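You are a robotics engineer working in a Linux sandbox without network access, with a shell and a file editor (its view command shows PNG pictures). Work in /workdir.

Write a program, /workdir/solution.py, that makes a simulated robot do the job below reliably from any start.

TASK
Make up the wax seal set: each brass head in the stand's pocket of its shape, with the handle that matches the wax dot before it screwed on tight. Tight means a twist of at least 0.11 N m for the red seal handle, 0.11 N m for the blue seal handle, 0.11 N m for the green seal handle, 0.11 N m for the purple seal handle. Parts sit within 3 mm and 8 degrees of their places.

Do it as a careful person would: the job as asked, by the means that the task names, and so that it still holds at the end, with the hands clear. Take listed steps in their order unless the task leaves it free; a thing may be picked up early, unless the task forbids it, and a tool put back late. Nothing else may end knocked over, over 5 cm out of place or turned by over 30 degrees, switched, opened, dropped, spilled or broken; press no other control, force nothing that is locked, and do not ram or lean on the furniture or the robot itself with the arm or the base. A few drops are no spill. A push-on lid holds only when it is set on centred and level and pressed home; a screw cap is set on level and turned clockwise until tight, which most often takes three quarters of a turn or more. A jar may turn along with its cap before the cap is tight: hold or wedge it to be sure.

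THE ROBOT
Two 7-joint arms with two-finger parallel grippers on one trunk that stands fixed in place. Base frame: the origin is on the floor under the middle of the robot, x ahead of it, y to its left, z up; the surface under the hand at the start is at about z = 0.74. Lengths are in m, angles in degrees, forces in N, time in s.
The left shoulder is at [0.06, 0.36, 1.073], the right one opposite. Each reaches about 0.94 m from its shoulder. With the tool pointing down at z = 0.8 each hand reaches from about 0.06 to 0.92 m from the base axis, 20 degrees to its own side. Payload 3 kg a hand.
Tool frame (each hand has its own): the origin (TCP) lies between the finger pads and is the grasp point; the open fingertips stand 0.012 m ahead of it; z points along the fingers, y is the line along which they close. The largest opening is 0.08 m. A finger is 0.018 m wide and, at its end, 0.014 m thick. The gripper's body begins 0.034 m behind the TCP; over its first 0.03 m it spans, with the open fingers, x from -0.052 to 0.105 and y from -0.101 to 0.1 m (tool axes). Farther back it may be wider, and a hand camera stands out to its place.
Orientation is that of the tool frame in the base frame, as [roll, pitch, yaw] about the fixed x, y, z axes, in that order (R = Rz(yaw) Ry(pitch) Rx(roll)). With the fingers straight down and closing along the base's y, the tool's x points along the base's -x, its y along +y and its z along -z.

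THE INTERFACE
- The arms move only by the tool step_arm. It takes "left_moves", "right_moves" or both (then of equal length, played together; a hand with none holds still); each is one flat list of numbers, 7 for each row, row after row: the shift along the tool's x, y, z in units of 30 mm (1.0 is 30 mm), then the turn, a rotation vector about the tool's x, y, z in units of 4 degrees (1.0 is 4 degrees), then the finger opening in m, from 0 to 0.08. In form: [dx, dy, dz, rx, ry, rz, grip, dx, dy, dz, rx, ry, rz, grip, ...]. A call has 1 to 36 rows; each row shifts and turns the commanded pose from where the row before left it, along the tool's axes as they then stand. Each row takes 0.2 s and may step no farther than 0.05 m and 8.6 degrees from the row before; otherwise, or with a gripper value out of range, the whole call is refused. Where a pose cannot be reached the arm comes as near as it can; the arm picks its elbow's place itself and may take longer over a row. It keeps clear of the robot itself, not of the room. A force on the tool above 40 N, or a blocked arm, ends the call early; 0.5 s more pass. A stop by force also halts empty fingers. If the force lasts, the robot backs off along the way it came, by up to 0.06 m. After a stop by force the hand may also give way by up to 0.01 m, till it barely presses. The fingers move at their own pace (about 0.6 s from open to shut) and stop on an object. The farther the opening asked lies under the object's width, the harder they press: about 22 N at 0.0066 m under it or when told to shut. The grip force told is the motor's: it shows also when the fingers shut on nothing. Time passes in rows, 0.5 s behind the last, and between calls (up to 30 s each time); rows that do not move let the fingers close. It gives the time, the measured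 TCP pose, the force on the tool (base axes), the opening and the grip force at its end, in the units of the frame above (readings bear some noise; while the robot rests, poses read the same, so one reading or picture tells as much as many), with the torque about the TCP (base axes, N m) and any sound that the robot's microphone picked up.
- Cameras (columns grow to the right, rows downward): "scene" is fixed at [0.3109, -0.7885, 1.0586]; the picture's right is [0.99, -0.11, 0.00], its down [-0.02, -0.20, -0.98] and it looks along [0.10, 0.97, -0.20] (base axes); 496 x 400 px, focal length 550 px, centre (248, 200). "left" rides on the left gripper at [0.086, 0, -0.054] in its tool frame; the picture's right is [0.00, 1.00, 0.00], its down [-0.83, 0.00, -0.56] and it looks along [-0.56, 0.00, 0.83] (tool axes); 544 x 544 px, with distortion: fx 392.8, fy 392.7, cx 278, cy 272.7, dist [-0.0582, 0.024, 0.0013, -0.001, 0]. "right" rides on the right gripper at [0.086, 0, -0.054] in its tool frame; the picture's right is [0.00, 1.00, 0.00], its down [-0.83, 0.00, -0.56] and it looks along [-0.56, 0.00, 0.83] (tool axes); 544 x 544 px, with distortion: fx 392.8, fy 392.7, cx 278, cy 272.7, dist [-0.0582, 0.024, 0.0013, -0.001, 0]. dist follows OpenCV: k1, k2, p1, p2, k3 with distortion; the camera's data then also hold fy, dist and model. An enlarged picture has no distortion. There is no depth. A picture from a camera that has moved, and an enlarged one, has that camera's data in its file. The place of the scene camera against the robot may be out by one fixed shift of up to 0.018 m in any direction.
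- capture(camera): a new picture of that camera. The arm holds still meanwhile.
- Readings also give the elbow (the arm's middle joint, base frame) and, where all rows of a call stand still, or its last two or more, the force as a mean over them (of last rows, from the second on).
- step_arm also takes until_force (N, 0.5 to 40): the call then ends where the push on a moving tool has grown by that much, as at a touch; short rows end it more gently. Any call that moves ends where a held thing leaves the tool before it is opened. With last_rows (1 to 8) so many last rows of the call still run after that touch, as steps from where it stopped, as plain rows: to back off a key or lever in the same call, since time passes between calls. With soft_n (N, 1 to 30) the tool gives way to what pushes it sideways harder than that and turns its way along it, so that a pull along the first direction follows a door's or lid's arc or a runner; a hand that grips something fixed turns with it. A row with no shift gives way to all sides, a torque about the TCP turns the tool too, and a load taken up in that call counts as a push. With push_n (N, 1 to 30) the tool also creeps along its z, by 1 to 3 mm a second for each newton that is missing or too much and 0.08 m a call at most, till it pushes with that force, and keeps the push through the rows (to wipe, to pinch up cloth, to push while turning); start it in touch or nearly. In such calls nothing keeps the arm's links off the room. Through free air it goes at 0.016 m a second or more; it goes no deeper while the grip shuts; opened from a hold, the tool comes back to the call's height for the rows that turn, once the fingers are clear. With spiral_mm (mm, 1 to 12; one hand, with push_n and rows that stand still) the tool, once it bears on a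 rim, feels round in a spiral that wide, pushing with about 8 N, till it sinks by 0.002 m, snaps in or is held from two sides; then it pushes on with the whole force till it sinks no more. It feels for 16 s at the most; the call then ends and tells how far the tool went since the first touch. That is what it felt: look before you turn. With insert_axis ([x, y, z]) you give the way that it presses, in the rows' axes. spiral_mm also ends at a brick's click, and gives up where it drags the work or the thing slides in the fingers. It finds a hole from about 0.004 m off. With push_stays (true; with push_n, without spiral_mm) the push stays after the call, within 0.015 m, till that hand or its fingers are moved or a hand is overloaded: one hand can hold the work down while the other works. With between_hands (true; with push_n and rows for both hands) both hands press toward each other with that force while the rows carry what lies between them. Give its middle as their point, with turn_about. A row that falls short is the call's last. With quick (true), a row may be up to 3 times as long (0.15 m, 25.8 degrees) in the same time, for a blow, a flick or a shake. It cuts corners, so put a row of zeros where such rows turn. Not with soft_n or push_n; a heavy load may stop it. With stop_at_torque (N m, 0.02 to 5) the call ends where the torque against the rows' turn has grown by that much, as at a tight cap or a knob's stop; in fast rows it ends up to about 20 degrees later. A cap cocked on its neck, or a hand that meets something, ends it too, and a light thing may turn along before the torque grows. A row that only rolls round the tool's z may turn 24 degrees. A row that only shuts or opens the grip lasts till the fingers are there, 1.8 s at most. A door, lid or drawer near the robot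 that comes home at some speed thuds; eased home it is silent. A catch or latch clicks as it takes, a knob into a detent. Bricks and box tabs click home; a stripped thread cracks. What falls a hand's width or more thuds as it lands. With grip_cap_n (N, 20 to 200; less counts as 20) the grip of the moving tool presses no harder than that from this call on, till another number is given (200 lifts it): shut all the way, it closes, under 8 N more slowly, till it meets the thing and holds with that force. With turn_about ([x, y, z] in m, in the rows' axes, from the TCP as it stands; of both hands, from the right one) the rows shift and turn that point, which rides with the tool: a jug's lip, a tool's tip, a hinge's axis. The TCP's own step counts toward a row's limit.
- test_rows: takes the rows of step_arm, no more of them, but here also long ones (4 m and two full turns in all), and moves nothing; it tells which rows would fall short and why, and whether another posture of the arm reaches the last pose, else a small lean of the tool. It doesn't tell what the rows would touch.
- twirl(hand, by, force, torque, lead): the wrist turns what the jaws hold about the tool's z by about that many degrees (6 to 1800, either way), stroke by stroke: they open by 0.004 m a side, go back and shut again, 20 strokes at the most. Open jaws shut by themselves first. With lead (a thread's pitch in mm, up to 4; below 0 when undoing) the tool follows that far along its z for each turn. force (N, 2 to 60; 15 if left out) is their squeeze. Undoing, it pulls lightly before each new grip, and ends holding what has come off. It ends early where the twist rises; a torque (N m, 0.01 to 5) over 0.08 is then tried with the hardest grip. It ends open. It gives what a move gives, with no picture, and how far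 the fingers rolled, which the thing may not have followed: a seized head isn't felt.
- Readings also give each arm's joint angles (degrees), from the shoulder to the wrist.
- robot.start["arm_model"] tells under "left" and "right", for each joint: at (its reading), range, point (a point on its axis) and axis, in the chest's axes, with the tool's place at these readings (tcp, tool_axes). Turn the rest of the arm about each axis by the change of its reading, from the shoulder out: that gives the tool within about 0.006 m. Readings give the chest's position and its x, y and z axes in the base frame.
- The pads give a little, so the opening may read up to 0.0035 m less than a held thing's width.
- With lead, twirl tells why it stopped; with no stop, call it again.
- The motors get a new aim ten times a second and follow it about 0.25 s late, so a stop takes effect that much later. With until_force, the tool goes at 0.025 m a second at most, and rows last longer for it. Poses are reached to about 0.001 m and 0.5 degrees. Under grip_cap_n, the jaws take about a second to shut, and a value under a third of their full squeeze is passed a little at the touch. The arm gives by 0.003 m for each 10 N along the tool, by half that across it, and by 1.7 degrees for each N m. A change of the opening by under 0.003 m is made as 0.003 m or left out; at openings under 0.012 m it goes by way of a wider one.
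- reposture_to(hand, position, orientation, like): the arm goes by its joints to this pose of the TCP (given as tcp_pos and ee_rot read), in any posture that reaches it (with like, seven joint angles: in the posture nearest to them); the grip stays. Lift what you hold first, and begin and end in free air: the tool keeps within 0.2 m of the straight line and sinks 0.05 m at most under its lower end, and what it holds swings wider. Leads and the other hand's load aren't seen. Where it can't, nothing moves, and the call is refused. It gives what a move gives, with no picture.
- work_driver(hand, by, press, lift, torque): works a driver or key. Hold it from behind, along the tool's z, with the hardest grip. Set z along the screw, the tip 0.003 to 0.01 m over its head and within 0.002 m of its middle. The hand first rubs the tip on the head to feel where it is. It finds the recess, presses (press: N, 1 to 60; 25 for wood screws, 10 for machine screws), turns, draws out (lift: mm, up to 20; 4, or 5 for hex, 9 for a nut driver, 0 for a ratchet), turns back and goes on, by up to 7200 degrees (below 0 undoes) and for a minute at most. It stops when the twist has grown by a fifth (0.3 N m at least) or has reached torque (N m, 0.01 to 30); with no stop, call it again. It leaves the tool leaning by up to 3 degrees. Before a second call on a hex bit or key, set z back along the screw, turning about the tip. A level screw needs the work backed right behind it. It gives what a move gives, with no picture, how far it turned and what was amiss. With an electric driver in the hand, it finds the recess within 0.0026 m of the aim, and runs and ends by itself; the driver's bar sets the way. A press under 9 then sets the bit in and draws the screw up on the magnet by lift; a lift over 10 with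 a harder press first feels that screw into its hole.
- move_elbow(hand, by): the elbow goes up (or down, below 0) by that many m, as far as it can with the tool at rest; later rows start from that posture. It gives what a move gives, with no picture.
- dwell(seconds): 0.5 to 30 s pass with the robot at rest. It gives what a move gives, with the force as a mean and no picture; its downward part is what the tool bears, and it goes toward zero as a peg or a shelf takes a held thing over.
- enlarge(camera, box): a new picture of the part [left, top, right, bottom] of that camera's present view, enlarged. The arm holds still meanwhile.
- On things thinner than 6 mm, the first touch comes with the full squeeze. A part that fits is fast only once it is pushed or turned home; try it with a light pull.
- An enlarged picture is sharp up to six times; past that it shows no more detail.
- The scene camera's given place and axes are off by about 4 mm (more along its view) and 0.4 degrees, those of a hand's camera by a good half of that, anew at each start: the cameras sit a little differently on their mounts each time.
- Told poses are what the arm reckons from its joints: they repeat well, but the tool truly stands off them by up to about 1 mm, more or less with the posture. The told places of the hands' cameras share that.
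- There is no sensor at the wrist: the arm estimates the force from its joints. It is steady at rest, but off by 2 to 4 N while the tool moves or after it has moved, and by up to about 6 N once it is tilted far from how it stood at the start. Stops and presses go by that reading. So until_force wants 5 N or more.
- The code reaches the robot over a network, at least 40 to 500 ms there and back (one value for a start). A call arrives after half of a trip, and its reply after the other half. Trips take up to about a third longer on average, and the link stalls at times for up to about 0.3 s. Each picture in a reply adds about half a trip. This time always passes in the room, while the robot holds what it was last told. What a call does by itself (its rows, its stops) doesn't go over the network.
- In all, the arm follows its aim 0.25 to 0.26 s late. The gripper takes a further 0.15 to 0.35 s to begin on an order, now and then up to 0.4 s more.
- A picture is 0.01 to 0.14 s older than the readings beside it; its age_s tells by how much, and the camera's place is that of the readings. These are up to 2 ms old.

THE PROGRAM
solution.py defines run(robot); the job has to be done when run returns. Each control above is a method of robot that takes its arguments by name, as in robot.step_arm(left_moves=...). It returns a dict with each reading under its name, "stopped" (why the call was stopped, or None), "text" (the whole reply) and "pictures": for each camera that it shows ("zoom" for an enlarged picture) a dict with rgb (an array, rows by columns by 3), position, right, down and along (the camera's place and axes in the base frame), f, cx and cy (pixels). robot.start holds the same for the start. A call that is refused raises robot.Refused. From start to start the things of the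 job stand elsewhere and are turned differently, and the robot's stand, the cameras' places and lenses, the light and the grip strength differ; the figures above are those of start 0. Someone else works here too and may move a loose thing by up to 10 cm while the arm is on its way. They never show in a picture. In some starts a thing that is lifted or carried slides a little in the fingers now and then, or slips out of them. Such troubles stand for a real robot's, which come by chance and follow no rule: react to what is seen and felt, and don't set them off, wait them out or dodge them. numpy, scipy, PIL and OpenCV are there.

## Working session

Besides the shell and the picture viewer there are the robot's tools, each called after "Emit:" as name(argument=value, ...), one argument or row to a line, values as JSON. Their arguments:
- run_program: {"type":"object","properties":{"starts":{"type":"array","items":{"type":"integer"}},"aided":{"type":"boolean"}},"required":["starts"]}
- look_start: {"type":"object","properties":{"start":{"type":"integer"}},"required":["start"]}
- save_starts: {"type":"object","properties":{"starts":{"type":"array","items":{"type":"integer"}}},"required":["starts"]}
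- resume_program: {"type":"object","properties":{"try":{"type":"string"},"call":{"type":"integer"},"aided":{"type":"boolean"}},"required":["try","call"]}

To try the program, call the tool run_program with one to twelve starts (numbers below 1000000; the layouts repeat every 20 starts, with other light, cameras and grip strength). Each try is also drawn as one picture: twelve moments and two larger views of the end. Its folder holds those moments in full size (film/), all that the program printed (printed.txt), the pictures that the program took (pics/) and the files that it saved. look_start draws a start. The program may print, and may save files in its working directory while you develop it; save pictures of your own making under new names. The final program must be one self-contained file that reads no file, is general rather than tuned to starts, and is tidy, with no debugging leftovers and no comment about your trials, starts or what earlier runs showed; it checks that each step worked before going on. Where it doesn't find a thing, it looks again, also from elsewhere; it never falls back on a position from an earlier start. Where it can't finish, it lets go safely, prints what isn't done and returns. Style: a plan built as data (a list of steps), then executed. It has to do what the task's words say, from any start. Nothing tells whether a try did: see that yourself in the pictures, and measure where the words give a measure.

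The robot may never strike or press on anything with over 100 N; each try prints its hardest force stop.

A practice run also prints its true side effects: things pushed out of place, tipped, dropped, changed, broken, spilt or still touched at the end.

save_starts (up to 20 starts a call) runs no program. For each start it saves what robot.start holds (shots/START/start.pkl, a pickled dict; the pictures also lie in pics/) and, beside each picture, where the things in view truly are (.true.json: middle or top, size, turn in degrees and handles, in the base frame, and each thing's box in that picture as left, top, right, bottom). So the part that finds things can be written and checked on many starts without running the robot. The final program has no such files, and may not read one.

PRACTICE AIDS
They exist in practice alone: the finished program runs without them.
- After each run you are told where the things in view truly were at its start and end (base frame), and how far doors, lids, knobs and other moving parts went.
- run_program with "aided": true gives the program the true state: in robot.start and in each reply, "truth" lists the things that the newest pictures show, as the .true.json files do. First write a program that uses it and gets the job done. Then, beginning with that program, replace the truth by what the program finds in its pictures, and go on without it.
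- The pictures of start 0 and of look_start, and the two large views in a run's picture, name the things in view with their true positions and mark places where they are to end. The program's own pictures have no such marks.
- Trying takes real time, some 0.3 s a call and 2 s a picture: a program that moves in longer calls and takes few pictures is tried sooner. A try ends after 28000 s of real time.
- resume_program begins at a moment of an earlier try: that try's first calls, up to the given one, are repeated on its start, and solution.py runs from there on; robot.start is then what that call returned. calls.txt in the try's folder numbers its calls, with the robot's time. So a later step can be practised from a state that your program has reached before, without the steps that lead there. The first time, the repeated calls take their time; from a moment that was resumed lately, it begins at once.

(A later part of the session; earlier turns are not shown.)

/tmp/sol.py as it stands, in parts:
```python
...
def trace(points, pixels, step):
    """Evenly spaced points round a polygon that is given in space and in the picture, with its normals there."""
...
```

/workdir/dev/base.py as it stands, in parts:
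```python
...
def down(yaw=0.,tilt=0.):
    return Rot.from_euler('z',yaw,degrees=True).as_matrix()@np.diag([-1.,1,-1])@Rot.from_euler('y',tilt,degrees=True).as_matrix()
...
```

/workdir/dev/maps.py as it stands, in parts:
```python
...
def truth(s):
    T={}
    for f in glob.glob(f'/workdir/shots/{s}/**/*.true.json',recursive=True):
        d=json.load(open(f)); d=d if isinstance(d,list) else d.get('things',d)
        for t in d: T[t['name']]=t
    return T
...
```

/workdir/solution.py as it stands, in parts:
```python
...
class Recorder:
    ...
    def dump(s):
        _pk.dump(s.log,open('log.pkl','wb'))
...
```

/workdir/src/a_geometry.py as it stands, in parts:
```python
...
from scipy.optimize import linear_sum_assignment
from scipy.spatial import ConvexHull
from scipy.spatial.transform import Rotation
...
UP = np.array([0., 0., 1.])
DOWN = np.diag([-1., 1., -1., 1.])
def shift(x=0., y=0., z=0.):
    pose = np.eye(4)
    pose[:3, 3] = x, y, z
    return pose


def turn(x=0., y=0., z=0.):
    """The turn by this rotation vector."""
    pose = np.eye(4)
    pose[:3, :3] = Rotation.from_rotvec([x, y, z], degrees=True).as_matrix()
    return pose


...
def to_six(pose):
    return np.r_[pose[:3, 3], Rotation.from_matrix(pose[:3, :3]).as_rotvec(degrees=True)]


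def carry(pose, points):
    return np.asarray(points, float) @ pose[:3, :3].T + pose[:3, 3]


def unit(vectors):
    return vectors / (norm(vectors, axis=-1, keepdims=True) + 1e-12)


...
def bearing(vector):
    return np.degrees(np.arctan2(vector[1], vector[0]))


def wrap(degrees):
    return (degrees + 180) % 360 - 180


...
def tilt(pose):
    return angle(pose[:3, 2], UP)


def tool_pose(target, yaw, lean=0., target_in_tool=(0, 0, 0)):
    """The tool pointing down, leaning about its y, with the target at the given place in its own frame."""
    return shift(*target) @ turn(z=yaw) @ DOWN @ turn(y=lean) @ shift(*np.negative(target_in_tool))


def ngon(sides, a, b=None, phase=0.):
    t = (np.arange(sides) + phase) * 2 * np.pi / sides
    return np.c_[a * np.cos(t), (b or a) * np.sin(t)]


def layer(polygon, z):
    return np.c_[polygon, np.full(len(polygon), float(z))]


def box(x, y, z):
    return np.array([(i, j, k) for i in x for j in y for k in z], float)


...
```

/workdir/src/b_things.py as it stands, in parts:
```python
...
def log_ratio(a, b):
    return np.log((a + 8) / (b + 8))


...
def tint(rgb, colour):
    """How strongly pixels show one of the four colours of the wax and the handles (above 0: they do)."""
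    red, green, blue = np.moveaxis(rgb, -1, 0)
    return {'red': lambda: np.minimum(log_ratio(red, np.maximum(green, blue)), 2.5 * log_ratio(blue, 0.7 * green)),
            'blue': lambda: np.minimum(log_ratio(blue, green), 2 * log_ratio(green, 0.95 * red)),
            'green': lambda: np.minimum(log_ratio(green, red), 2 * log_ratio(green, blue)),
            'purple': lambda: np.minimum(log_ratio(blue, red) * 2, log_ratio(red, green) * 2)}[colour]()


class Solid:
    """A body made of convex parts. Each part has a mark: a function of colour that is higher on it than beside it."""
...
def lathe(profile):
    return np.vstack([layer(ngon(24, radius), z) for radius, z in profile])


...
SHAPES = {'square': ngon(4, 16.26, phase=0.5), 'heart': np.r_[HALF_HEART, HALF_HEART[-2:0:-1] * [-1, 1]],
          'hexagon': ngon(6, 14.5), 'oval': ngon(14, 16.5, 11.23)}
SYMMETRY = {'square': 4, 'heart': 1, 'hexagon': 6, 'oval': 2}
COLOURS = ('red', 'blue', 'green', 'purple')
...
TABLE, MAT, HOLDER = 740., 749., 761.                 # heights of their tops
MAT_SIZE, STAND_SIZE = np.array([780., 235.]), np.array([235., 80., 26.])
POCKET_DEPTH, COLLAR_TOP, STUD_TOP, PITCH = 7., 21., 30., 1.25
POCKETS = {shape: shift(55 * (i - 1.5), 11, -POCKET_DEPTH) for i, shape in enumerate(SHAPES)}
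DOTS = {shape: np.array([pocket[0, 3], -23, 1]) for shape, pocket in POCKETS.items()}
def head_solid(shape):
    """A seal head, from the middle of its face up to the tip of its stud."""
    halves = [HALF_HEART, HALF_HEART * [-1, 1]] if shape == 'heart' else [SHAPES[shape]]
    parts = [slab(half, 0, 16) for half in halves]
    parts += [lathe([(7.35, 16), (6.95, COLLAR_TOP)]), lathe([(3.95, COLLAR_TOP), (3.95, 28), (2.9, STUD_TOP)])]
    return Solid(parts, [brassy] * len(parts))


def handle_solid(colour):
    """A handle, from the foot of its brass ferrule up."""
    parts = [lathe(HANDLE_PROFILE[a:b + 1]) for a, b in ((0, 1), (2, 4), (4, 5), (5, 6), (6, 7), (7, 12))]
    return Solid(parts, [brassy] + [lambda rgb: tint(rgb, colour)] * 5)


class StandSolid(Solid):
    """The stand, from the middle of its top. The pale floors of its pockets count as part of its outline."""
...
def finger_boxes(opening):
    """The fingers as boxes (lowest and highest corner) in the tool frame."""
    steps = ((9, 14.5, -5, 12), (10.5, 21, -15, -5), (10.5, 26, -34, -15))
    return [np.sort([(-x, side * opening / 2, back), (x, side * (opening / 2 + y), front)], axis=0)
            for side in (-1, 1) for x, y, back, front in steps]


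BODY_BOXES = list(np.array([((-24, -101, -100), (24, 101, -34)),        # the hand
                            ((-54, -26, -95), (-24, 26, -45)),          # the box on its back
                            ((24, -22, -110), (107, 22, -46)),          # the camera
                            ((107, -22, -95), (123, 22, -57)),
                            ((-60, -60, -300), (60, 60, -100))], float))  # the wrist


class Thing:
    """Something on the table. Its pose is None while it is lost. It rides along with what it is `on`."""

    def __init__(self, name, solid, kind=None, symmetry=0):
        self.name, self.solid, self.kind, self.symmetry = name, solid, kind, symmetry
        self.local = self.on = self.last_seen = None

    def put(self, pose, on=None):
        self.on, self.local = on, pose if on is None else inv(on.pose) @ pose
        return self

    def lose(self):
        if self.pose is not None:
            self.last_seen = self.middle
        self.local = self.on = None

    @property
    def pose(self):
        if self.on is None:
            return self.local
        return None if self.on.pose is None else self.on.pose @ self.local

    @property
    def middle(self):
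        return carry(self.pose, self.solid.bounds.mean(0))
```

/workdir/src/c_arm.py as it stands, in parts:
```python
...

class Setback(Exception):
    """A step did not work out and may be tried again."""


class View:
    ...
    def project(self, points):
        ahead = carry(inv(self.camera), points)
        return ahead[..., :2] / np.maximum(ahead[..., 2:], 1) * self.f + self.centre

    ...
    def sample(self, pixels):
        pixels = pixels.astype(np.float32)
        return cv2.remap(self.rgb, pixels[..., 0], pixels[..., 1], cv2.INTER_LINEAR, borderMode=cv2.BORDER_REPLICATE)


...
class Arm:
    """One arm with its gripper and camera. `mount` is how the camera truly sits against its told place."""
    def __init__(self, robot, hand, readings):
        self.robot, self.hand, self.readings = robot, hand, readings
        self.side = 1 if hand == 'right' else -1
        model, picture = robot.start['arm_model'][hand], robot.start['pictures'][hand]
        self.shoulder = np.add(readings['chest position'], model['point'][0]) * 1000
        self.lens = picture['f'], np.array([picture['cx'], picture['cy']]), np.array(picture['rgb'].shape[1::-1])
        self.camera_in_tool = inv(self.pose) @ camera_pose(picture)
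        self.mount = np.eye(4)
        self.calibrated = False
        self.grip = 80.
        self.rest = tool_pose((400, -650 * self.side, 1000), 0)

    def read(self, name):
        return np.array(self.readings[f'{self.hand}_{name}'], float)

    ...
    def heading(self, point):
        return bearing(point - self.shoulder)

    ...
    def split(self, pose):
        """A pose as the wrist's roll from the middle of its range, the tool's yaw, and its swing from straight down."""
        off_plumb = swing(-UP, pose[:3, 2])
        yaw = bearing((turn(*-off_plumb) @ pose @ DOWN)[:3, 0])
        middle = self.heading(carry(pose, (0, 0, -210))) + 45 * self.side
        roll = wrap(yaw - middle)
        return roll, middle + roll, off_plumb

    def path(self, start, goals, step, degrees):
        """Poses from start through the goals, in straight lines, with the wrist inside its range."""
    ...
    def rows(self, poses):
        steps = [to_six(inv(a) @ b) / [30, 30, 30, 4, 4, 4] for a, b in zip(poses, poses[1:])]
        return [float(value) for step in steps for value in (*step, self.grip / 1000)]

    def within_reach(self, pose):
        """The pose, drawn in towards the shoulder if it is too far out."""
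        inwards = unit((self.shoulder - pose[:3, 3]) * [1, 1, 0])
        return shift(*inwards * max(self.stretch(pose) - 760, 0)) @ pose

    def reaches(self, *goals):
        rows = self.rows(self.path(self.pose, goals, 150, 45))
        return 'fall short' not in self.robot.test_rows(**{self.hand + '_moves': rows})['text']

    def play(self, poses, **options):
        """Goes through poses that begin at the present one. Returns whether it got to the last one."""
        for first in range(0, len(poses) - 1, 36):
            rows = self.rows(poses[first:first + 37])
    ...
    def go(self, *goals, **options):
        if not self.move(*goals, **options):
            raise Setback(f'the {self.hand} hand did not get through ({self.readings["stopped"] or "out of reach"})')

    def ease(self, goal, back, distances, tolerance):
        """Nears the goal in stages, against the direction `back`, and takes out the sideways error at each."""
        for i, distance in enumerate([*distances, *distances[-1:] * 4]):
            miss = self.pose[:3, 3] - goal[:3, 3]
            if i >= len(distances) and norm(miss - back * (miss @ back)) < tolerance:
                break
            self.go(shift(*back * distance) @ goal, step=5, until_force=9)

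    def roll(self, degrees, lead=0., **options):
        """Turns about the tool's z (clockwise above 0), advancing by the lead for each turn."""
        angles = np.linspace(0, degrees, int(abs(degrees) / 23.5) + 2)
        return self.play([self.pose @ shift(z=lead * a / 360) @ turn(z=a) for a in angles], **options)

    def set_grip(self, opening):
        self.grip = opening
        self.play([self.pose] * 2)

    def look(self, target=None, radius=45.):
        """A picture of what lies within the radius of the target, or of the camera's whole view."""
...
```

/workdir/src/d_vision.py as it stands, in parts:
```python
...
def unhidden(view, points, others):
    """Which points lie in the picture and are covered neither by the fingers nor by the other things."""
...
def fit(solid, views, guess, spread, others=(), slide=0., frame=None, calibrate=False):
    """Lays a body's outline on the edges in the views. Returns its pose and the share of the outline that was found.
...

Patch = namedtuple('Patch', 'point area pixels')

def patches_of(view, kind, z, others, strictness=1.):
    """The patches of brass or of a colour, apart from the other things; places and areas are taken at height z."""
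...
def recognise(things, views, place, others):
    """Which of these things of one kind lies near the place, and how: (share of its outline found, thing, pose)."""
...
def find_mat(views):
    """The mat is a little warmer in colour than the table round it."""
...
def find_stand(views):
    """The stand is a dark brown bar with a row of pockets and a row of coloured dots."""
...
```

```bash
cd /workdir && python3 - <<'E'
import re
p='src/b_things.py';s=open(p).read()
s=s.replace("2.5 * log_ratio(blue, 0.7 * green)","2.5 * log_ratio(blue, 0.65 * green)")
s+='''

# How a part is gripped along its axis and from the side (height over its foot, opening of the fingers), how far the
# tool may lean to stand it up, and from what tilt it then rights itself.
Hold = namedtuple('Hold', 'along across leans slack')
HEAD_HOLD = Hold((34, 24), (10, 50), (-30, 50), 30)
HANDLE_HOLD = Hold((62, 38), (60, 44), (-45, 55), 1)


class Part(Thing):
    """A head or a handle. It belongs at `seat` in the frame of its `home`, or up to `travel` below that."""

    def __init__(self, name, solid, kind, symmetry, hold, seat, travel=0.):
        super().__init__(name, solid, kind, symmetry)
        self.hold, self.seat, self.travel = hold, seat, travel
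        self.home = None
        self.tight = False
        self.radius = norm(np.ptp(solid.bounds, axis=0)) / 2

    @property
    def at_home(self):
        return self.on is not None and self.on is self.home

    def note(self, pose):
        """Takes this as its pose, and works out whether it sits in its place."""
        self.put(pose)
        if self.home is not None and self.home.pose is not None:
            off = inv(self.home.pose @ self.seat) @ pose
            askew = abs(wrap(bearing(off[:3, 0]) * self.symmetry)) / max(self.symmetry, 1)
            if norm(off[:2, 3]) < 2.8 and -self.travel - 3 < off[2, 3] < 3 and tilt(off) < 6 and askew < 9:
                self.put(pose, self.home)
'''
s=s.replace("class Thing:","DOT = Solid([lathe([(9, -1), (9, 1)])])\nPEG = Solid([lathe([(40, MAT - HOLDER), (40, 0)]), lathe([(5, 0), (5, 10)])])      # with its quarter of the holder\n\n\nclass Thing:").replace("# the wrist\n\n\nDOT","# the wrist\nDOT")
open(p,'w').write(s)

p='src/c_arm.py';s=open(p).read()
s=s.replace('''        rows = self.rows(self.path(self.pose, goals, 150, 45))
        return 'fall short' not in self.robot.test_rows(**{self.hand + '_moves': rows})['text']
''','''        rows = self.rows(self.path(self.pose, goals, 150, 45))
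        try:
            return 'fall short' not in self.robot.test_rows(**{self.hand + '_moves': rows})['text']
        except self.robot.Refused:
            return False
''')
a=s.index("    def roll(self");b=s.index("    def set_grip")
s=s[:a]+'''    def twirl(self, degrees):
        """Screws in what lies between the fingers. Returns how far they turned and whether the twist was reached."""
        reply = self.robot.twirl(hand=self.hand, by=float(degrees), force=15, torque=TWIST, lead=float(np.copysign(PITCH, degrees)))
        self.readings.update(reply)
        self.grip = self.opening
        return abs(reply['fingers rolled']), 'rose to the torque' in reply['text']

'''+s[b:]
s=s.replace("        self.calibrated = False\n","")
s=s.replace("class Setback(","TWIST = 0.2         # N m: well over the 0.11 that counts as tight, as the arm feels it only roughly\n\n\nclass Setback(")
open(p,'w').write(s)

p='src/d_vision.py';s=open(p).read()
s=s.replace('''Patch = namedtuple(''','''def follow(thing, views, others, loose, tight, frame=None):
    """Fits a thing near its known pose: with the tight spread, unless the loose one shows that it has moved."""
    frame = shift(*thing.middle) if frame is None else frame
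    slide = 2 * max(loose[:3])
    pose, share = fit(thing.solid, views, thing.pose, loose, others, slide, frame)
    if (abs(to_six(inv(frame) @ pose @ inv(thing.pose) @ frame)) < 3.5 * np.array(tight)).all():
        return fit(thing.solid, views, thing.pose, tight, others, slide, frame)
    return fit(thing.solid, views, pose, loose, others, 0, frame)


Patch = namedtuple(''')
open(p,'w').write(s)
E
cat > src/e_bench.py <<'E'


# ---------------------------------------------------------------- what is where

SURVEYS = ((520, 0), (620, 25), (450, -25))             # the camera's x and yaw for each round of a search
SAFE_HEIGHT, CLUTTER_TOP, FARTHEST = 1000, 772, 880
SURE = 0.75                                             # the share of an outline that has to be found


def raised(pose, height):
    return shift(z=max(height - pose[2, 3], 0)) @ pose


class Bench:
    """What is known of the table, how to find out more, and where a hand may go."""

    def __init__(self, robot):
        readings = dict(robot.start)
        self.arms = [Arm(robot, hand, readings) for hand in ('right', 'left')]
        self.mat, self.stand = Thing('mat', None), Thing('stand', StandSolid())
        self.heads = {shape: Part(f'{shape} head', head_solid(shape), 'brass', SYMMETRY[shape], HEAD_HOLD, POCKETS[shape])
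                      for shape in SHAPES}
        self.handles = {colour: Part(f'{colour} handle', handle_solid(colour), colour, 0, HANDLE_HOLD, shift(z=28), 7)
                        for colour in COLOURS}
        self.parts = [*self.handles.values(), *self.heads.values()]
        self.dots, self.pegs = [], {}

    def known(self, *but):
        things = [self.stand, *self.parts, *self.dots, *self.pegs.values()]
        return [thing for thing in things if thing.pose is not None and thing not in but]

    def cloud(self, *but):
        return np.vstack([np.zeros((1, 3))] + [carry(thing.pose, thing.solid.skin) for thing in self.known(*but)])

    def off_mat(self, points):
        return (abs(carry(inv(self.mat.pose), points)[..., :2]) - MAT_SIZE / 2).max(-1)

    def headroom(self, pose, opening):
        """How far the fingers are over the mat or the table, and the rest of the hand over any clutter too."""
        fingers, body = (carry(pose, np.vstack([box(*corners.T) for corners in boxes]))
                         for boxes in (finger_boxes(opening), BODY_BOXES))
        return min((fingers[:, 2] - np.where(self.off_mat(fingers) < 4, MAT, TABLE)).min(),
                   (body[:, 2] - np.where(self.off_mat(body) < 35, MAT + 3, CLUTTER_TOP)).min())

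    def is_clear(self, poses, opening, margin, cloud, load=None):
        """Whether the hand, and its load, keep the margin from the cloud of points at all these poses."""
        boxes = finger_boxes(opening) + BODY_BOXES
        if load is not None:
            points = carry(load.local, load.solid.points)
            boxes = boxes + [np.array([points.min(0), points.max(0)])]
        boxes = np.array(boxes) + np.array([[-margin], [margin]])
        for pose in poses:
            points = carry(inv(pose), cloud)
            points = points[((points > boxes[:, 0].min(0)) & (points < boxes[:, 1].max(0))).all(1)][:, None]
            if ((points > boxes[:, 0]) & (points < boxes[:, 1])).all(2).any():
                return False
        return self.mat.pose is None or all(self.headroom(pose, opening) > 1 for pose in poses)

    def load(self, arm):
        return next((part for part in self.parts if part.on is arm), None)

    def is_parked(self, arm):
        return norm(arm.pose[:3, 3] - arm.rest[:3, 3]) < 50

    def make_way(self, arm):
        for other in self.arms:
            if other is not arm and not self.is_parked(other):
                self.take_route(other, other.rest)

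    def travel(self, arm, goal):
        self.make_way(arm)
        self.take_route(arm, goal)

    def take_route(self, arm, goal):
        """Goes to the goal by the lowest way that is clear."""
        load, start = self.load(arm), arm.pose
        cloud = self.cloud(load)
        if load is None:
            arm.grip = 80.
        for height in [*np.arange(min(start[2, 3], goal[2, 3]), SAFE_HEIGHT, 15), SAFE_HEIGHT]:
            up, over = raised(start, height), raised(goal, height)
            if self.is_clear(arm.path(up, [over], 12, 6), arm.grip, 10, cloud, load):
                break
        arm.go(up, up, over, over, goal, step=45 if load is None else 25)

    def look_from(self, arm, viewpoint, *target):
        viewpoint, cloud = arm.within_reach(viewpoint), self.cloud()
        while viewpoint[2, 3] < SAFE_HEIGHT and not self.is_clear([viewpoint], 80, 15, cloud):
            viewpoint = shift(z=15) @ viewpoint
        self.travel(arm, viewpoint)
        return arm.look(*target)

    def nearest_arm(self, point):
        """The arm to use at a point; the one at work is preferred as long as it has no need to stretch."""
        def effort(arm):
            return max(arm.stretch(tool_pose(point, 0)), 620) + 20 * self.is_parked(arm)
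        return min(self.arms, key=effort)

    def survey(self, x, yaw):
        """Pictures of the whole table from above."""
        return [self.look_from(arm, tool_pose((x, y, 1150), yaw, 26, arm.camera_in_tool[:3, 3]))
                for arm in sorted(self.arms, key=self.is_parked) for y in ((-80, -300) if arm.side > 0 else (140, 360))]

    def measure_stand(self, arm, guess):
        """Looks at the stand from all sides, which also shows how the hand's camera sits. Returns the views."""
        middle = guess[:3, 3]
        views = [self.look_from(arm, tool_pose(middle, arm.heading(middle) + yaw * arm.side, lean, place))
                 for yaw, lean, place in ((-75, 0, (-60, 0, 170)), (0, 22, (-50, 0, 150)),
                                          (85, 0, (-60, 0, 170)), (180, 25, (-50, 0, 150)))]
        mount = arm.mount
        self.stand.put(guess)
        pose, share = fit(self.stand.solid, views, guess, (6, 6, 0.7, 4, 4, 4), self.known(self.stand, *self.dots),
                          slide=12, calibrate=True)
        if share < 0.7:
            arm.mount = mount
            self.stand.lose()
            return []
        self.stand.put(pose)
        return views

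    def read_dots(self, views):
        """Gives each head the handle whose colour its wax dot has."""
        tints = []
        for dot in DOTS.values():
            points = carry(self.stand.pose, dot + layer(ngon(12, 4), 0))
            colours = np.vstack([view.sample(view.project(points)[None])[0][unhidden(view, points, ())] for view in views])
            tints.append([np.median(tint(colours, colour)) for colour in COLOURS])
        for shape, i in zip(DOTS, linear_sum_assignment(tints, maximize=True)[1]):
            self.heads[shape].home = self.stand
            self.handles[COLOURS[i]].home = self.heads[shape]
            self.dots.append(Thing('wax dot', DOT, COLOURS[i]).put(self.stand.pose @ shift(*DOTS[shape]), self.stand))

    def inspect(self, part, place, yaw, radius):
        """Looks at a place from two sides, and notes which part of this kind lies there, if any."""
        arm = self.nearest_arm(place)
        views = [self.look_from(arm, tool_pose(place, arm.heading(place) + yaw + side, 0, (-30, 0, max(915 - place[2], 130))),
                                place, part.radius + radius) for side in (-50, 50)]
        alike = [other for other in self.parts if other.kind == part.kind and not other.at_home] or [part]
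        share, found, pose = recognise(alike, views, place, self.known())
        if share < SURE:
            return
        if tilt(pose) < 2.5:
            pose = shift(*pose[:3, 3]) @ turn(z=bearing(pose[:3, 0]))
        found.note(pose)
        if not found.symmetry and tilt(pose) < 10 and abs(pose[2, 3] - HOLDER) < 4:
            self.pegs[found] = Thing('peg', PEG).put(shift(*pose[:2, 3], HOLDER))

    def places_to_inspect(self, part, views):
        z = MAT + 13 if part.symmetry else HOLDER + 44
        points = [patch.point for view in views for strictness in (1, 0.7)
                  for patch in patches_of(view, part.kind, z, self.known(self.stand, *self.pegs.values()), strictness)
                  if patch.point[0] < FARTHEST and patch.area > (250 if part.symmetry else 300)]
        groups = []
        for point in points:
            group = next((group for group in groups if norm(group[0] - point) < 25), None)
            groups.append([point]) if group is None else group.append(point)
        places = [np.median(group, axis=0) for group in groups]
        return sorted(places, key=lambda place: (max(self.off_mat(place), 30), place[1]))

    def lost(self):
        return [part for part in self.parts if part.local is None]

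    def search(self, wanted):
        """Finds whatever is lost: first where it was last seen, then all over the table, from more and more sides."""
        if self.stand.pose is not None:
            for part in self.lost():
                if part.local is None and part.last_seen is not None:
                    self.inspect(part, part.last_seen, 0, 30)
        for x, yaw in SURVEYS:
            if all(thing.pose is not None for thing in (self.stand, *wanted)):
                return
            views = self.survey(x, yaw)
            if self.stand.pose is None:
                self.mat.put(find_mat(views))
                guess, close_views = find_stand(views), []
                for arm in sorted(self.arms, key=self.is_parked):
                    close_views += self.measure_stand(arm, guess)
                    if self.stand.pose is None:
                        break
                if self.stand.pose is None:
                    continue
                if not self.dots:
                    self.read_dots(close_views)
            for kind in dict.fromkeys(part.kind for part in self.lost()):
                alike = [part for part in self.lost() if part.kind == kind]
                for place in self.places_to_inspect(alike[0], views)[:8]:
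                    if any(part.local is None for part in alike):
                        self.inspect(alike[0], place, 2 * yaw, 25)
        for thing in (self.stand, *wanted):
            if thing.pose is None:
                raise Setback(f'the {thing.name} is nowhere to be seen')

    def doubt(self, thing):
        """A thing is not where it was; nor, perhaps, is anything else that lies loose."""
        for part in self.parts:
            if part.on is None and part.kind != 'brass' and thing.kind in COLOURS:
                part.lose()
                self.pegs.pop(part, None)
        thing.lose()
        raise Setback(f'the {thing.name} is not where it was')

    def check(self, part, views):
        """Measures a part again where it lies."""
        pose, share = follow(part, views, self.known(part), (3, 3, 2, 4, 4, 6), (1.5, 1.5, 0.5, 0.8, 0.8, 3))
        if share < 0.65:
            self.doubt(part)
        part.note(pose)

    def check_stand(self, views):
        pose, share = follow(self.stand, views, self.known(self.stand, *self.dots), (3, 3, 1, 3, 3, 3), (2, 2, 0.4, 0.3, 0.3, 2))
        if share < 0.6:
            self.doubt(self.stand)
        self.stand.put(pose)

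    def check_load(self, arm, part, views):
        pose, share = follow(part, views, self.known(part), (2, 0.6, 6, 1, 8, 8), (0.6, 0.4, 0.5, 0.6, 1.2, 3), arm.pose)
        if share < 0.55:
            raise Setback(f'the {part.name} has shifted in the fingers')
        part.put(pose, arm)
E
cat > src/f_moves.py <<'E'


# ---------------------------------------------------------------- choosing how to move a part

# `grasp` is the tool's pose in the part's frame, `seat` the part's pose at the end in the frame of the `support`.
Move = namedtuple('Move', 'part arm grasp opening support seat')
APPROACH, HOVER, LONGEST_STRETCH = 50, 40, 790


def strain(arm, pose):
    """How awkward a pose is for an arm (infinite: out of its range)."""
    stretch, roll = arm.stretch(pose), abs(arm.split(pose)[0])
    if stretch > LONGEST_STRETCH or roll > 145:
        return np.inf
    backwards = max(-pose[:3, 2] @ unit((pose[:3, 3] - arm.shoulder) * [1, 1, 0]), 0)
    return (max(stretch - 680, 0) / 40) ** 2 + (roll / 100) ** 2 + 8 * backwards ** 2 + 6 * abs(pose[2, 1])


def grasps_along(part):
    height, opening = part.hold.along
    return [(shift(z=height) @ turn(z=spin) @ DOWN, opening) for spin in range(0, 360, 15)]


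def grasps_across(bench, part):
    """Grasps of a lying part, with the fingers closing level and as deep as the table allows."""
    (height, opening), grasps = part.hold.across, []
    for flip, lean in product((0, 180), range(-30, 51, 10)):
        takes = [tool_pose(carry(part.pose, (0, 0, height)), bearing(part.pose[:3, 2]) + flip, lean, (0, 0, short))
                 for short in np.arange(0, 8.5, 0.5)]
        take = next((take for take in takes if bench.headroom(take, opening) > 1.5), None)
        if take is not None:
            grasps.append((inv(part.pose) @ take, opening))
    return grasps


def free_spots(bench, part):
    """Places on the mat that lie free, within reach of both hands and not far from the part; the best first."""
    own = np.stack(np.meshgrid(*[np.arange(45 - half, half - 44, 24) for half in MAT_SIZE / 2]), -1).reshape(-1, 2)
    spots = carry(bench.mat.pose, layer(own, 0))
    room = cKDTree(bench.cloud(part)[:, :2]).query(spots[:, :2])[0]
    stretch = np.max([norm((spots - arm.shoulder)[:, :2], axis=1) for arm in bench.arms], axis=0)
    costs = 3 * np.maximum(75 - room, 0) + np.maximum(stretch - 690, 0) + 0.1 * norm(spots - part.middle, axis=1)
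    best = []
    for i in np.argsort(costs):
        if room[i] > 30 and len(best) < 5 and all(norm(spots[i] - spot) > 50 for spot in best):
            best.append(spots[i])
    return best


def moves_home(bench, part, arm):
    """Moves that take a part straight to its place, each with its cost."""
    spins = range(0, 360, 360 // (part.symmetry or 24))
    for grasp, opening in grasps_along(part) * int(tilt(part.pose) < 50):
        taking = strain(arm, part.pose @ grasp)
        for spin in spins if taking < np.inf else ():
            seat = part.seat @ turn(z=spin)
            put = part.home.pose @ seat @ grasp
            view = 1.5 * (put[:3, 0] @ bench.stand.pose[:3, 0]) ** 2
            turning = abs(arm.split(put)[1] - arm.split(part.pose @ grasp)[1]) / 200
            yield taking + strain(arm, put) + view + turning, Move(part, arm, grasp, opening, part.home, seat)


def moves_aside(bench, part, arm, grasps):
    """Moves that stand a part upright on the mat, or failing that bring it nearer, each with its cost."""
    spots = free_spots(bench, part)
    for grasp, opening in grasps:
        taking, axis = strain(arm, part.pose @ grasp), inv(grasp)[:3, 2]
        upright = np.degrees(np.arctan2(axis[0], -axis[2]))
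        lean = np.clip(upright, *part.hold.leans)
        if abs(upright - lean) > part.hold.slack:
            up = inv(part.pose @ grasp)[:3, 2]
            lean, taking = np.degrees(np.arctan2(up[0], -up[2])), taking + 30
        taking += (min(abs(upright - lean), 30) / 12) ** 2
        for (rank, spot), yaw in product(enumerate(spots), range(0, 360, 20)) if taking < np.inf else ():
            put = tool_pose(spot, yaw, lean, carry(inv(grasp), (0, 0, part.hold.across[0])))
            lowest = carry(put @ inv(grasp), part.solid.points)[:, 2].min()
            put = shift(z=MAT - lowest) @ put
            put = shift(z=np.clip(1.5 - bench.headroom(put, opening), 0, 6)) @ put
            cost = taking + strain(arm, put) + 0.4 * rank
            yield cost, Move(part, arm, grasp, opening, bench.mat, inv(bench.mat.pose) @ put @ inv(grasp))


def best_move(bench, part, options):
    """The cheapest of the moves that touches nothing and that its arm can reach, or None."""
    cloud, verdicts = bench.cloud(part), {}

    def works(move, pose):
        key = move.arm, pose.round().tobytes()
        if key not in verdicts:
            way = [pose @ shift(z=-back) for back in (0, 12, 25, APPROACH)] + [shift(z=up) @ pose for up in (15, HOVER)]
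            verdicts[key] = bench.is_clear(way, move.opening, 2, cloud)
            if verdicts[key]:
                bench.make_way(move.arm)
                verdicts[key] = move.arm.reaches(way[3], pose, way[-1])
        return verdicts[key]

    options = [(cost + 0.5 * bench.is_parked(move.arm), move) for cost, move in options if cost < np.inf]
    for _, move in sorted(options, key=lambda option: option[0]):
        if (part.on is move.arm or works(move, part.pose @ move.grasp)) and works(move, move.support.pose @ move.seat @ move.grasp):
            return move
    return None


def choose_move(bench, part):
    """A move to the part's place or, if no hand can do that in one go, to a better place on the mat."""
    move = best_move(bench, part, [option for arm in bench.arms for option in moves_home(bench, part, arm)])
    if move is None:
        grasps = grasps_along(part) * int(tilt(part.pose) < 50) + grasps_across(bench, part) * int(tilt(part.pose) > 20)
        move = best_move(bench, part, [option for arm in bench.arms for option in moves_aside(bench, part, arm, grasps)])
    if move is None:
        part.lose()
        raise Setback(f'no hand can get at the {part.name}')
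    return move


# ---------------------------------------------------------------- handling the parts

def close_in(bench, arm, part, grasp, opening):
    """Brings the open fingers round a part, after a last look at it."""
    bench.travel(arm, part.pose @ grasp @ shift(z=-APPROACH))
    bench.check(part, [arm.look(part.middle, part.radius + 15)])
    arm.set_grip(opening)
    take = part.pose @ grasp
    arm.ease(take, -take[:3, 2], (22, 8, 0), 0.5)


def let_go(arm, opening):
    arm.set_grip(opening)
    arm.go(arm.pose @ shift(z=-15), step=4)
    arm.go(arm.pose @ shift(z=15 - APPROACH), step=15)
    arm.set_grip(80)


def pick(bench, move):
    part, arm = move.part, move.arm
    close_in(bench, arm, part, move.grasp, move.opening)
    arm.set_grip(0)
    part.put(part.pose, arm)
    if not 3 < arm.opening < move.opening - 6:
        raise Setback(f'the fingers did not close on the {part.name}')
    arm.go(shift(z=14) @ arm.pose, shift(z=14) @ arm.pose, step=4)
    arm.go(shift(z=HOVER - 14) @ arm.pose, step=10)


def place(bench, move):
    """Carries the part over its seat, measures both, and lowers it; if it meets a rim, it is lifted for another try."""
    part, arm, support = move.part, move.arm, move.support

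    def goal(height=0.):
        return shift(*support.pose[:3, 2] * height) @ support.pose @ move.seat @ inv(part.local)

    bench.travel(arm, goal(HOVER))
    for _ in range(3):
        seat = (support.pose @ move.seat)[:3, 3]
        views = [arm.look(), arm.look((part.middle + seat) / 2, part.radius + 25)]
        bench.check_load(arm, part, views)
        if support is bench.mat:
            arm.move(goal(8), goal(), step=4, until_force=7)
            break
        bench.check_stand(views)
        if support is not bench.stand:
            bench.check(support, views)
            if not support.at_home:
                raise Setback(f'the {support.name} is out of its pocket')
        if not bench.is_clear([goal()], move.opening, 0, bench.cloud(part)):
            raise Setback(f'the {part.name} has turned in the fingers')
        depth = POCKET_DEPTH if support is bench.stand else STUD_TOP - move.seat[2, 3]
        arm.ease(goal(), support.pose[:3, 2], (depth + 18, depth + 8, depth + 2.5), 0.3)
        arm.move(goal(-0.2), step=2, until_force=7)
        if (arm.pose[:3, 3] - goal()[:3, 3]) @ support.pose[:3, 2] < 1.2:
            break
        arm.go(shift(z=HOVER - depth) @ arm.pose, step=8)
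    else:
        raise Setback(f'the {part.name} would not go into its place')
    part.put(part.pose)
    let_go(arm, move.opening)
    if support is bench.mat:
        part.lose()
    else:
        views = [arm.look(), arm.look(part.middle, part.radius + 15)]
        bench.check_stand(views)
        bench.check(part, views)


def bring_home(bench, part):
    bench.search([part, part.home])
    if not part.at_home:
        move = choose_move(bench, part)
        pick(bench, move)
        place(bench, move)


def thread_left(bench, arm, handle):
    """Looks at a handle on its head from where the hand is. Returns the gap between the two."""
    head = handle.home
    views = [arm.look(), arm.look(handle.middle - 10 * UP, handle.radius + 25)]
    bench.check_stand(views)
    bench.check(head, views)
    guess = head.pose @ shift(z=handle.local[2, 3]) @ turn(z=bearing(handle.local[:3, 0]))
    pose, share = fit(handle.solid, views, guess, (0.3, 0.3, 4, 0.5, 0.5, 0.1), bench.known(handle), slide=7)
    if share < 0.65:
        bench.doubt(handle)
    handle.note(pose)
    if not (handle.at_home and head.at_home):
        raise Setback(f'the {handle.name} or its head has come out of place')
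    return handle.local[2, 3] - COLLAR_TOP


def tighten(bench, handle):
    """Turns a handle until it is down on its head and the twist is reached. The pocket holds the head still."""
    bench.search([handle])
    arm = bench.nearest_arm(handle.middle)
    grasp = min((shift(z=8) @ grasp for grasp, _ in grasps_along(handle)),
                key=lambda grasp: (arm.split(handle.pose @ grasp)[0] / 100) ** 2
                + ((handle.pose @ grasp)[:3, 0] @ bench.stand.pose[:3, 0]) ** 2)
    bench.travel(arm, handle.pose @ grasp @ shift(z=-APPROACH))
    to_turn = 360 * (thread_left(bench, arm, handle) / PITCH + 1.5)
    arm.set_grip(handle.hold.along[1])
    start, turned, firm = handle.pose @ grasp, 0, False
    while turned < to_turn - 20 and not firm:
        take = start @ shift(z=PITCH * turned / 360)
        arm.ease(take, -take[:3, 2], (22, 8, 0) if turned == 0 else (0,), 0.4)
        rolled, firm = arm.twirl(min(to_turn - turned, 720))
        turned += max(rolled, 90)
    let_go(arm, arm.grip)
    bench.travel(arm, handle.pose @ grasp @ shift(z=-APPROACH))
    gap = thread_left(bench, arm, handle)
    handle.tight = firm and gap < 1
    if not handle.tight:
        raise Setback(f'the {handle.name} is not tight yet, {gap:.1f} mm of thread are left')


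def recover(bench):
    """Puts down whatever a hand still holds, and takes the hands out of the way of the things."""
    for arm in bench.arms:
        part = bench.load(arm)
        if part is not None and arm.opening > 3:
            try:
                arm.go(shift(z=20) @ arm.pose, step=5)
                opening = arm.opening + 12
                move = best_move(bench, part, moves_aside(bench, part, arm, [(inv(part.local), opening)]))
                if move is not None:
                    bench.travel(arm, shift(z=HOVER) @ bench.mat.pose @ move.seat @ move.grasp)
                lowest = carry(part.pose, part.solid.points)[:, 2].min()
                arm.move(shift(z=MAT - lowest) @ arm.pose, step=5, until_force=7)
            except Setback as setback:
                print(f'While putting down the {part.name}: {setback}.')
        if part is not None:
            part.lose()
        if not bench.is_parked(arm):
            arm.set_grip(min(max(arm.grip, arm.opening + 12 * (arm.grip == 0)), 80))
            arm.move(arm.pose @ shift(z=-APPROACH * (arm.pose[2, 3] < 900)), step=8)
E
cat > src/g_job.py <<'E'


# ---------------------------------------------------------------- the job

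Step = namedtuple('Step', 'aim action part is_done needs')
TRIES = 6


def make_plan(bench):
    """The heads go in first, as handles would stand in the hand's way. Pockets far off the mat come last: the
    weight in the others keeps the stand down."""
    heads = sorted(bench.heads.values(), key=lambda head: bench.off_mat((bench.stand.pose @ head.seat)[:3, 3]))
    plan = [Step(f'the {head.name} in its pocket', bring_home, head, is_in_place, None) for head in heads]
    for seated in plan[:]:
        handle = next(handle for handle in bench.handles.values() if handle.home is seated.part)
        set_on = Step(f'the {handle.name} on the {seated.part.name}', bring_home, handle, is_in_place, seated)
        plan += [set_on, Step(f'the {handle.name} tight', tighten, handle, is_tight, set_on)]
    return plan


def is_in_place(part):
    return part.at_home


def is_tight(part):
    return part.at_home and part.tight


def attempt(robot, bench, action, *arguments):
    try:
        action(*arguments)
    except (Setback, robot.Refused) as setback:
        print(f'Setback: {setback}.')
        try:
            recover(bench)
        except (Setback, robot.Refused) as another:
            print(f'Setback: {another}.')


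def execute(robot, bench, plan):
    """Works on the first step that is open and can be done, again and again, until none is left."""
    tries = dict.fromkeys(plan, 0)
    while True:
        ready = [step for step in plan if not step.is_done(step.part) and tries[step] < TRIES
                 and (step.needs is None or step.needs.is_done(step.needs.part))]
        if not ready:
            return
        tries[ready[0]] += 1
        attempt(robot, bench, ready[0].action, bench, ready[0].part)


def run(robot):
    bench = Bench(robot)
    for _ in range(3):
        if not bench.dots or bench.stand.pose is None:
            attempt(robot, bench, bench.search, bench.parts)
    if bench.dots and bench.stand.pose is not None:
        plan = make_plan(bench)
        execute(robot, bench, plan)
        undone = [step.aim for step in plan if not step.is_done(step.part)]
    else:
        undone = ['all of it, as the stand was not found']
    for arm in bench.arms:
        attempt(robot, bench, bench.take_route, arm, arm.rest)
    print('Not done: ' + '; '.join(undone) + '.' if undone else 'The seal set is made up.')
E
sed -i 's/from scipy.spatial import ConvexHull/from scipy.spatial import ConvexHull, cKDTree/' src/a_geometry.py
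cat src/*.py > /tmp/s.py && python3 -m pyflakes /tmp/s.py 2>&1 | head; python3 -c "import ast;ast.parse(open('/tmp/s.py').read())"; wc -l /tmp/s.py
```

```text
python3.13: No module named pyflakes
1290 /tmp/s.py
```

```bash
cd /workdir && df -h . | tail -1 && ls runs/012_start22/pics | head -5 && head -5 runs/012_start22/calls.txt | cut -c1-150 && cat > dev/wrap.py <<'E'

# ---- development harness
import pickle as _pk, time as _tm, traceback as _tb
np.set_printoptions(precision=2,suppress=True,linewidth=200)
_TR=[];_ST={'R':None,'t':0}
def _p(*a):
    R=_ST['R'];_TR.append('%4d %4.0f '%(len(R.log)-1,_ST['t'])+' '.join(str(x) for x in a))
class Recorder:
    def __init__(s,robot):
        s._r=robot; s.start=robot.start; s.Refused=robot.Refused; s.log=[('start',{},robot.start)]; s.truth={}; s._see(robot.start)
    def _see(s,r):
        for t in r.get('truth') or []: s.truth[t['name'].replace(' seal','')]=t
        _ST['t']=r.get('time_s',_ST['t'])
    def __getattr__(s,n):
        def f(**k):
            try: r=getattr(s._r,n)(**k)
            except s.Refused as e:
                s.log.append((n,k,str(e))); _p('REFUSED',n,str(e)[:200]); raise
            s._see(r); q=dict(r); q['pictures']={c:{a:b for a,b in p.items() if a!='rgb'} for c,p in r['pictures'].items()}; s.log.append((n,k,q))
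            if r.get('stopped'): _p('STOP',str(r['stopped'])[:150])
            if n=='twirl': _p('twirl',round(k['by']),'->',r.get('fingers rolled'),r['text'].split('strokes')[-1].replace('\n',' '),r[k['hand']+'_contact_force'],r[k['hand']+'_opening'])
            if n=='test_rows' and 'short' in r['text']: _p('test',r['text'][:140])
            return r
        return f
def _err(t):
    T=_ST['R'].truth.get('wax stand' if t.name=='stand' else t.name)
    if T is None or t.pose is None: return ''
    sym=max(t.symmetry,1)
    return 'true-err %s yaw %.0f tilt %s'%((t.middle-np.array(T['centre'])*1e3).round(1),wrap((bearing(t.pose[:3,0])-T['yaw'])*sym)/sym if t.kind not in COLOURS else 0,T['tilt'])
_fit=fit;_SH=[0]
def fit(*a,**k):
    r=_fit(*a,**k);_SH[0]=r[1]
    if k.get('calibrate'): _p('calib %.2f'%r[1],to_six(a[1][0].arm.mount),to_six(r[0]))
    return r
_follow=follow
def follow(t,views,others,loose,tight,frame=None):
    pose,share=_follow(t,views,others,loose,tight,frame);F=shift(*t.middle) if frame is None else frame
    _p('  follow',t.name,'held' if frame is not None else '','%.2f'%share,to_six(inv(F)@pose@inv(t.pose)@F),_err(Thing(t.name,t.solid,t.kind,t.symmetry).put(pose)));return pose,share
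_rec=recognise
def recognise(things,views,place,others):
    s,t,p=_rec(things,views,place,others)
    _p('inspect',place.round(),'%.2f'%s,t and (t.name,'tilt %.1f z %.1f'%(tilt(p),p[2,3]),_err(Thing(t.name,t.solid,t.kind,t.symmetry).put(p))));return s,t,p
_cm=choose_move
def choose_move(b,p):
    t0=_tm.process_time();m=_cm(b,p);a=m.arm;k=p.pose@m.grasp;u=m.support.pose@m.seat@m.grasp
    _p('MOVE',p.name,a.hand,'->',m.support.name,'take',k[:3,3].round(),'roll %.0f lean %.0f s %.0f'%(a.split(k)[0],180-tilt(k),a.stretch(k)),'put',u[:3,3].round(),'roll %.0f lean %.0f s %.0f'%(a.split(u)[0],180-tilt(u),a.stretch(u)),'rest %.0f'%tilt(m.support.pose@m.seat),'cpu %.1f'%(_tm.process_time()-t0));return m
_ease=Arm.ease
def _e(s,goal,back,d,tol):
    _ease(s,goal,back,d,tol);_p('  ease',to_six(inv(shift(*back*d[-1])@goal)@s.pose));_ST['goal']=goal
Arm.ease=_e
_lg=let_go
def let_go(arm,o):
    _p('  let go',to_six(inv(_ST['goal'])@arm.pose),'F',arm.read('contact_force'),'op %.1f'%arm.opening);_lg(arm,o)
_tl=thread_left
def thread_left(b,a,h):
    g=_tl(b,a,h);_p('  gap %.2f share %.2f'%(g,_SH[0]),to_six(h.local),'head',to_six(inv(h.home.seat)@h.home.local),_err(h));return g
_print=print
def print(*a): _p(*a);_print(*a)
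_run=run
def run(robot):
    R=_ST['R']=Recorder(robot);_TR.clear()
    try: _run(R)
    except Exception: _TR.append(_tb.format_exc());raise
    finally:
        _print('t',_ST['t'],'calls',len(R.log))
        if not getattr(robot,'offline',False): _pk.dump(R.log,open('log.pkl','wb'));open('trace.txt','w').write('\n'.join(_TR)+'\n')
E
cat > dev/build.sh <<'E'
#!/bin/bash
cd /workdir; if [ "$1" = final ]; then cat src/*.py > solution.py; else cat src/*.py dev/wrap.py > solution.py; fi; python3 -c "import ast;ast.parse(open('solution.py').read())"
E
chmod +x dev/build.sh; dev/build.sh
```

```text
/dev/vda        252G  2.2G   79G   3% /
000_left.json
000_left.png
000_right.json
000_right.png
000_scene.json
1 3.0 s step_arm
2 3.3 s test_rows
3 4.7 s step_arm
4 4.7 s enlarge
5 4.8 s test_rows
```

Emit:
run_program(
  starts=[12],
  aided=true,
)

```text
start 12: the program ran to its end; ended at 2393 s after 1308 calls; force stops 3, the hardest at 40 N; side effects: none; picture: runs/014_start12/film.png
truly, at the start (base frame, m): wax seal stand middle [0.48, 0.048, 0.762], turned -86.0 degrees; square seal head middle [0.576, 0.143, 0.764], turned 127.0 degrees; heart seal head middle [0.429, 0.202, 0.764], turned -174.0 degrees; hexagon seal head middle [0.587, 0.085, 0.764], turned -175.0 degrees; oval seal head middle [0.533, 0.385, 0.764], turned 8.0 degrees; red seal handle middle [0.547, -0.15, 0.8], turned -176.0 degrees; blue seal handle middle [0.487, -0.219, 0.8], turned -176.0 degrees; green seal handle middle [0.551, -0.214, 0.8], turned -176.0 degrees; purple seal handle middle [0.483, -0.155, 0.8], turned -176.0 degrees; handle peg holder middle [0.517, -0.185, 0.76], turned -86.0 degrees; rubber stamp middle [0.71, -0.129, 0.753], turned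 -80.0 degrees; envelope middle [0.739, -0.277, 0.741], turned -85.0 degrees; card scrap middle [0.673, 0.31, 0.741], turned -167.0 degrees; rubber stamp middle [0.765, -0.055, 0.753], turned -86.0 degrees; beige project mat middle [0.5, 0.05, 0.744], turned -86.0 degrees; card blank middle [0.693, 0.471, 0.741], turned -88.0 degrees
truly, at the end (base frame, m): wax seal stand middle [0.48, 0.048, 0.762], turned -86.0 degrees; square seal head middle [0.483, 0.231, 0.764], turned 137.0 degrees; heart seal head middle [0.488, 0.076, 0.783], turned -86.0 degrees; hexagon seal head middle [0.493, 0.021, 0.783], turned -146.0 degrees; oval seal head middle [0.408, 0.25, 0.764], turned 45.0 degrees; red seal handle middle [0.483, 0.231, 0.817], turned -168.0 degrees; blue seal handle middle [0.574, -0.002, 0.788], turned 156.0 degrees; green seal handle middle [0.493, 0.021, 0.836], turned 171.0 degrees; purple seal handle middle [0.483, -0.155, 0.8], turned -176.0 degrees; card blank middle [0.684, 0.631, 0.741], turned -85.0 degrees; card blank middle [0.693, 0.471, 0.741], turned -88.0 degrees
truly, parts that move: stamp platform lid turns from 0 (shut) to 168 (open) degrees: -0.8 at the start, -0.8 to -0.8 on the way, -0.8 at the end
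Setback: the square head would not go into its place.
Setback: the left hand did not get through (stopped in row 2 (left hand): the force on the tool changed by as much as was asked; the commanded pose now lies on the row's line, as far along as the tool got).
Setback: the oval head would not go into its place.
Setback: the oval head would not go into its place.
Setback: the oval head would not go into its place.
Setback: the oval head would not go into its place.
Setback: the oval head would not go into its place.
Setback: the square head is not where it was.
Setback: no hand can get at the square head.
Setback: no hand can get at the square head.
Setback: no hand can get at the square head.
Setback: no hand can get at the square head.
Setback: the heart head is out of its pocket.
Setback: the heart head is out of its pocket.
Setback: the heart head would not go into its place.
Setback: the heart head is out of its pocket.
Setback: the heart head would not go into its place.
Setback: the heart head is out of its pocket.
Setback: the green handle or its head has come out of place.
Setback: no hand can get at the hexagon head.
Setback: the hexagon head is nowhere to be seen.
Setback: the hexagon head is nowhere to be seen.
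Setback: the hexagon head is nowhere to be seen.
Setback: the hexagon head is nowhere to be seen.
Setback: the green handle is nowhere to be seen.
Setback: the green handle is nowhere to be seen.
Setback: the green handle is nowhere to be seen.
Setback: the green handle is nowhere to be seen.
Setback: the green handle is nowhere to be seen.
Not done: the square head in its pocket; the heart head in its pocket; the hexagon head in its pocket; the oval head in its pocket; the red handle on the square head; the red handle tight; the blue handle on the heart head; the blue handle tight; the green handle tight; the purple handle on the oval head; the purple handle tight.
t 2392.9 calls 1309
```

```bash
cd /workdir && wc -l runs/014_start12/trace.txt && head -75 runs/014_start12/trace.txt | cut -c1-200
```

```text
wc: runs/014_start12/trace.txt: No such file or directory
```

```bash
cd /workdir && ls -la runs/014_start12 | head -20; ls runs/014_start12/pics | wc -l; du -sh runs/014_start12; tail -3 runs/014_start12/printed.txt; ls /workdir
```

```text
total 1448
drwxr-xr-x  4 agent agent    4096 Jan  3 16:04 .
drwxr-xr-x 25 agent agent    4096 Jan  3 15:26 ..
-rw-r--r--  1 agent agent   27987 Jan  1  1970 calls.txt
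drwxr-xr-x  2 agent agent    4096 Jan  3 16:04 film
-rw-r--r--  1 agent agent 1336477 Jan  1  1970 film.png
drwxr-xr-x  2 agent agent   28672 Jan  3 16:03 pics
-rw-r--r--  1 agent agent    1937 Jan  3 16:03 printed.txt
-rw-r--r--  1 agent agent   64071 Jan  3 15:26 solution.py
752
156M	runs/014_start12
Setback: the green handle is nowhere to be seen.
Not done: the square head in its pocket; the heart head in its pocket; the hexagon head in its pocket; the oval head in its pocket; the red handle on the square head; the red handle tight; the blue handle on the heart head; the blue handle tight; the green handle tight; the purple handle on the oval head; the purple handle tight.
t 2392.9 calls 1309
dev
pics
runs
shots
show.py
solution.py
src
start0
v
```

```bash
cd /workdir && python3 - <<'E'
p='dev/wrap.py';s=open(p).read()
s=s.replace("if not getattr(robot,'offline',False):","if not _ST.get('offline'):")
s=s.replace("def print(*a): _p(*a);_print(*a)","""class _Enough(Exception): pass
_LIMIT=3
def print(*a):
    _p(*a);_print(*[str(x)[:110] for x in a]);_ST['n']=_ST.get('n',0)+1
    if _ST['n']>_LIMIT and a[0].startswith('Setback'): raise _Enough()""")
s=s.replace("    except Exception: _TR","    except _Enough: pass\n    except Exception: _TR")
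open(p,'w').write(s)
E
sed -n 1,175p runs/014_start12/calls.txt | awk '{printf "%s:%s ",$1,substr($4,1,4)}'; echo; ls runs/014_start12/pics | grep png | sed -n 1,60p | tr '\n' ' '
```

```text
1:step 2:step 3:enla 4:step 5:enla 6:step 7:step 8:enla 9:step 10:enla 11:step 12:enla 13:step 14:enla 15:step 16:enla 17:step 18:enla 19:step 20:step 21:enla 22:step 23:enla 24:step 25:enla 26:step 27:enla 28:step 29:step 30:enla 31:step 32:enla 33:step 34:enla 35:step 36:enla 37:step 38:enla 39:step 40:enla 41:step 42:enla 43:step 44:enla 45:step 46:step 47:enla 48:step 49:enla 50:step 51:enla 52:step 53:enla 54:step 55:enla 56:step 57:enla 58:step 59:enla 60:step 61:enla 62:test 63:test 64:step 65:enla 66:step 67:step 68:step 69:step 70:step 71:step 72:step 73:step 74:enla 75:enla 76:step 77:step 78:step 79:step 80:step 81:step 82:step 83:step 84:step 85:enla 86:enla 87:step 88:step 89:step 90:step 91:step 92:enla 93:enla 94:step 95:step 96:step 97:step 98:step 99:step 100:step 101:test 102:step 103:step 104:step 105:step 106:step 107:enla 108:step 109:enla 110:test 111:test 112:step 113:enla 114:step 115:step 116:step 117:step 118:step 119:step 120:step 121:step 122:enla 123:enla 124:step 125:step 126:step 127:step 128:step 129:step 130:step 131:step 132:step 133:step 134:enla 135:enla 136:test 137:test 138:step 139:enla 140:step 141:step 142:step 143:step 144:step 145:step 146:step 147:step 148:enla 149:enla 150:step 151:step 152:step 153:step 154:step 155:step 156:step 157:step 158:enla 159:enla 160:test 161:test 162:step 163:enla 164:step 165:step 166:step 167:step 168:step 169:step 170:step 171:step 172:enla 173:enla 174:step 175:step 
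000_left.png 000_right.png 000_scene.png 004_zoom.png 006_zoom.png 010_zoom.png 013_zoom.png 016_zoom.png 018_zoom.png 021_zoom.png 024_zoom.png 028_zoom.png 031_zoom.png 034_zoom.png 037_zoom.png 041_zoom.png 044_zoom.png 046_zoom.png 049_zoom.png 052_zoom.png 054_zoom.png 057_zoom.png 059_zoom.png 063_zoom.png 066_zoom.png 068_zoom.png 071_zoom.png 073_zoom.png 076_zoom.png 078_zoom.png 081_zoom.png 085_zoom.png 096_zoom.png 097_zoom.png 1001_zoom.png 1005_zoom.png 1007_zoom.png 1009_zoom.png 1011_zoom.png 1014_zoom.png 1016_zoom.png 1018_zoom.png 1020_zoom.png 1023_zoom.png 1025_zoom.png 1028_zoom.png 1030_zoom.png 1032_zoom.png 1034_zoom.png 1036_zoom.png 1038_zoom.png 1041_zoom.png 1043_zoom.png 1045_zoom.png 1047_zoom.png 1051_zoom.png 1053_zoom.png 1055_zoom.png 1058_zoom.png 1061_zoom.png 
```

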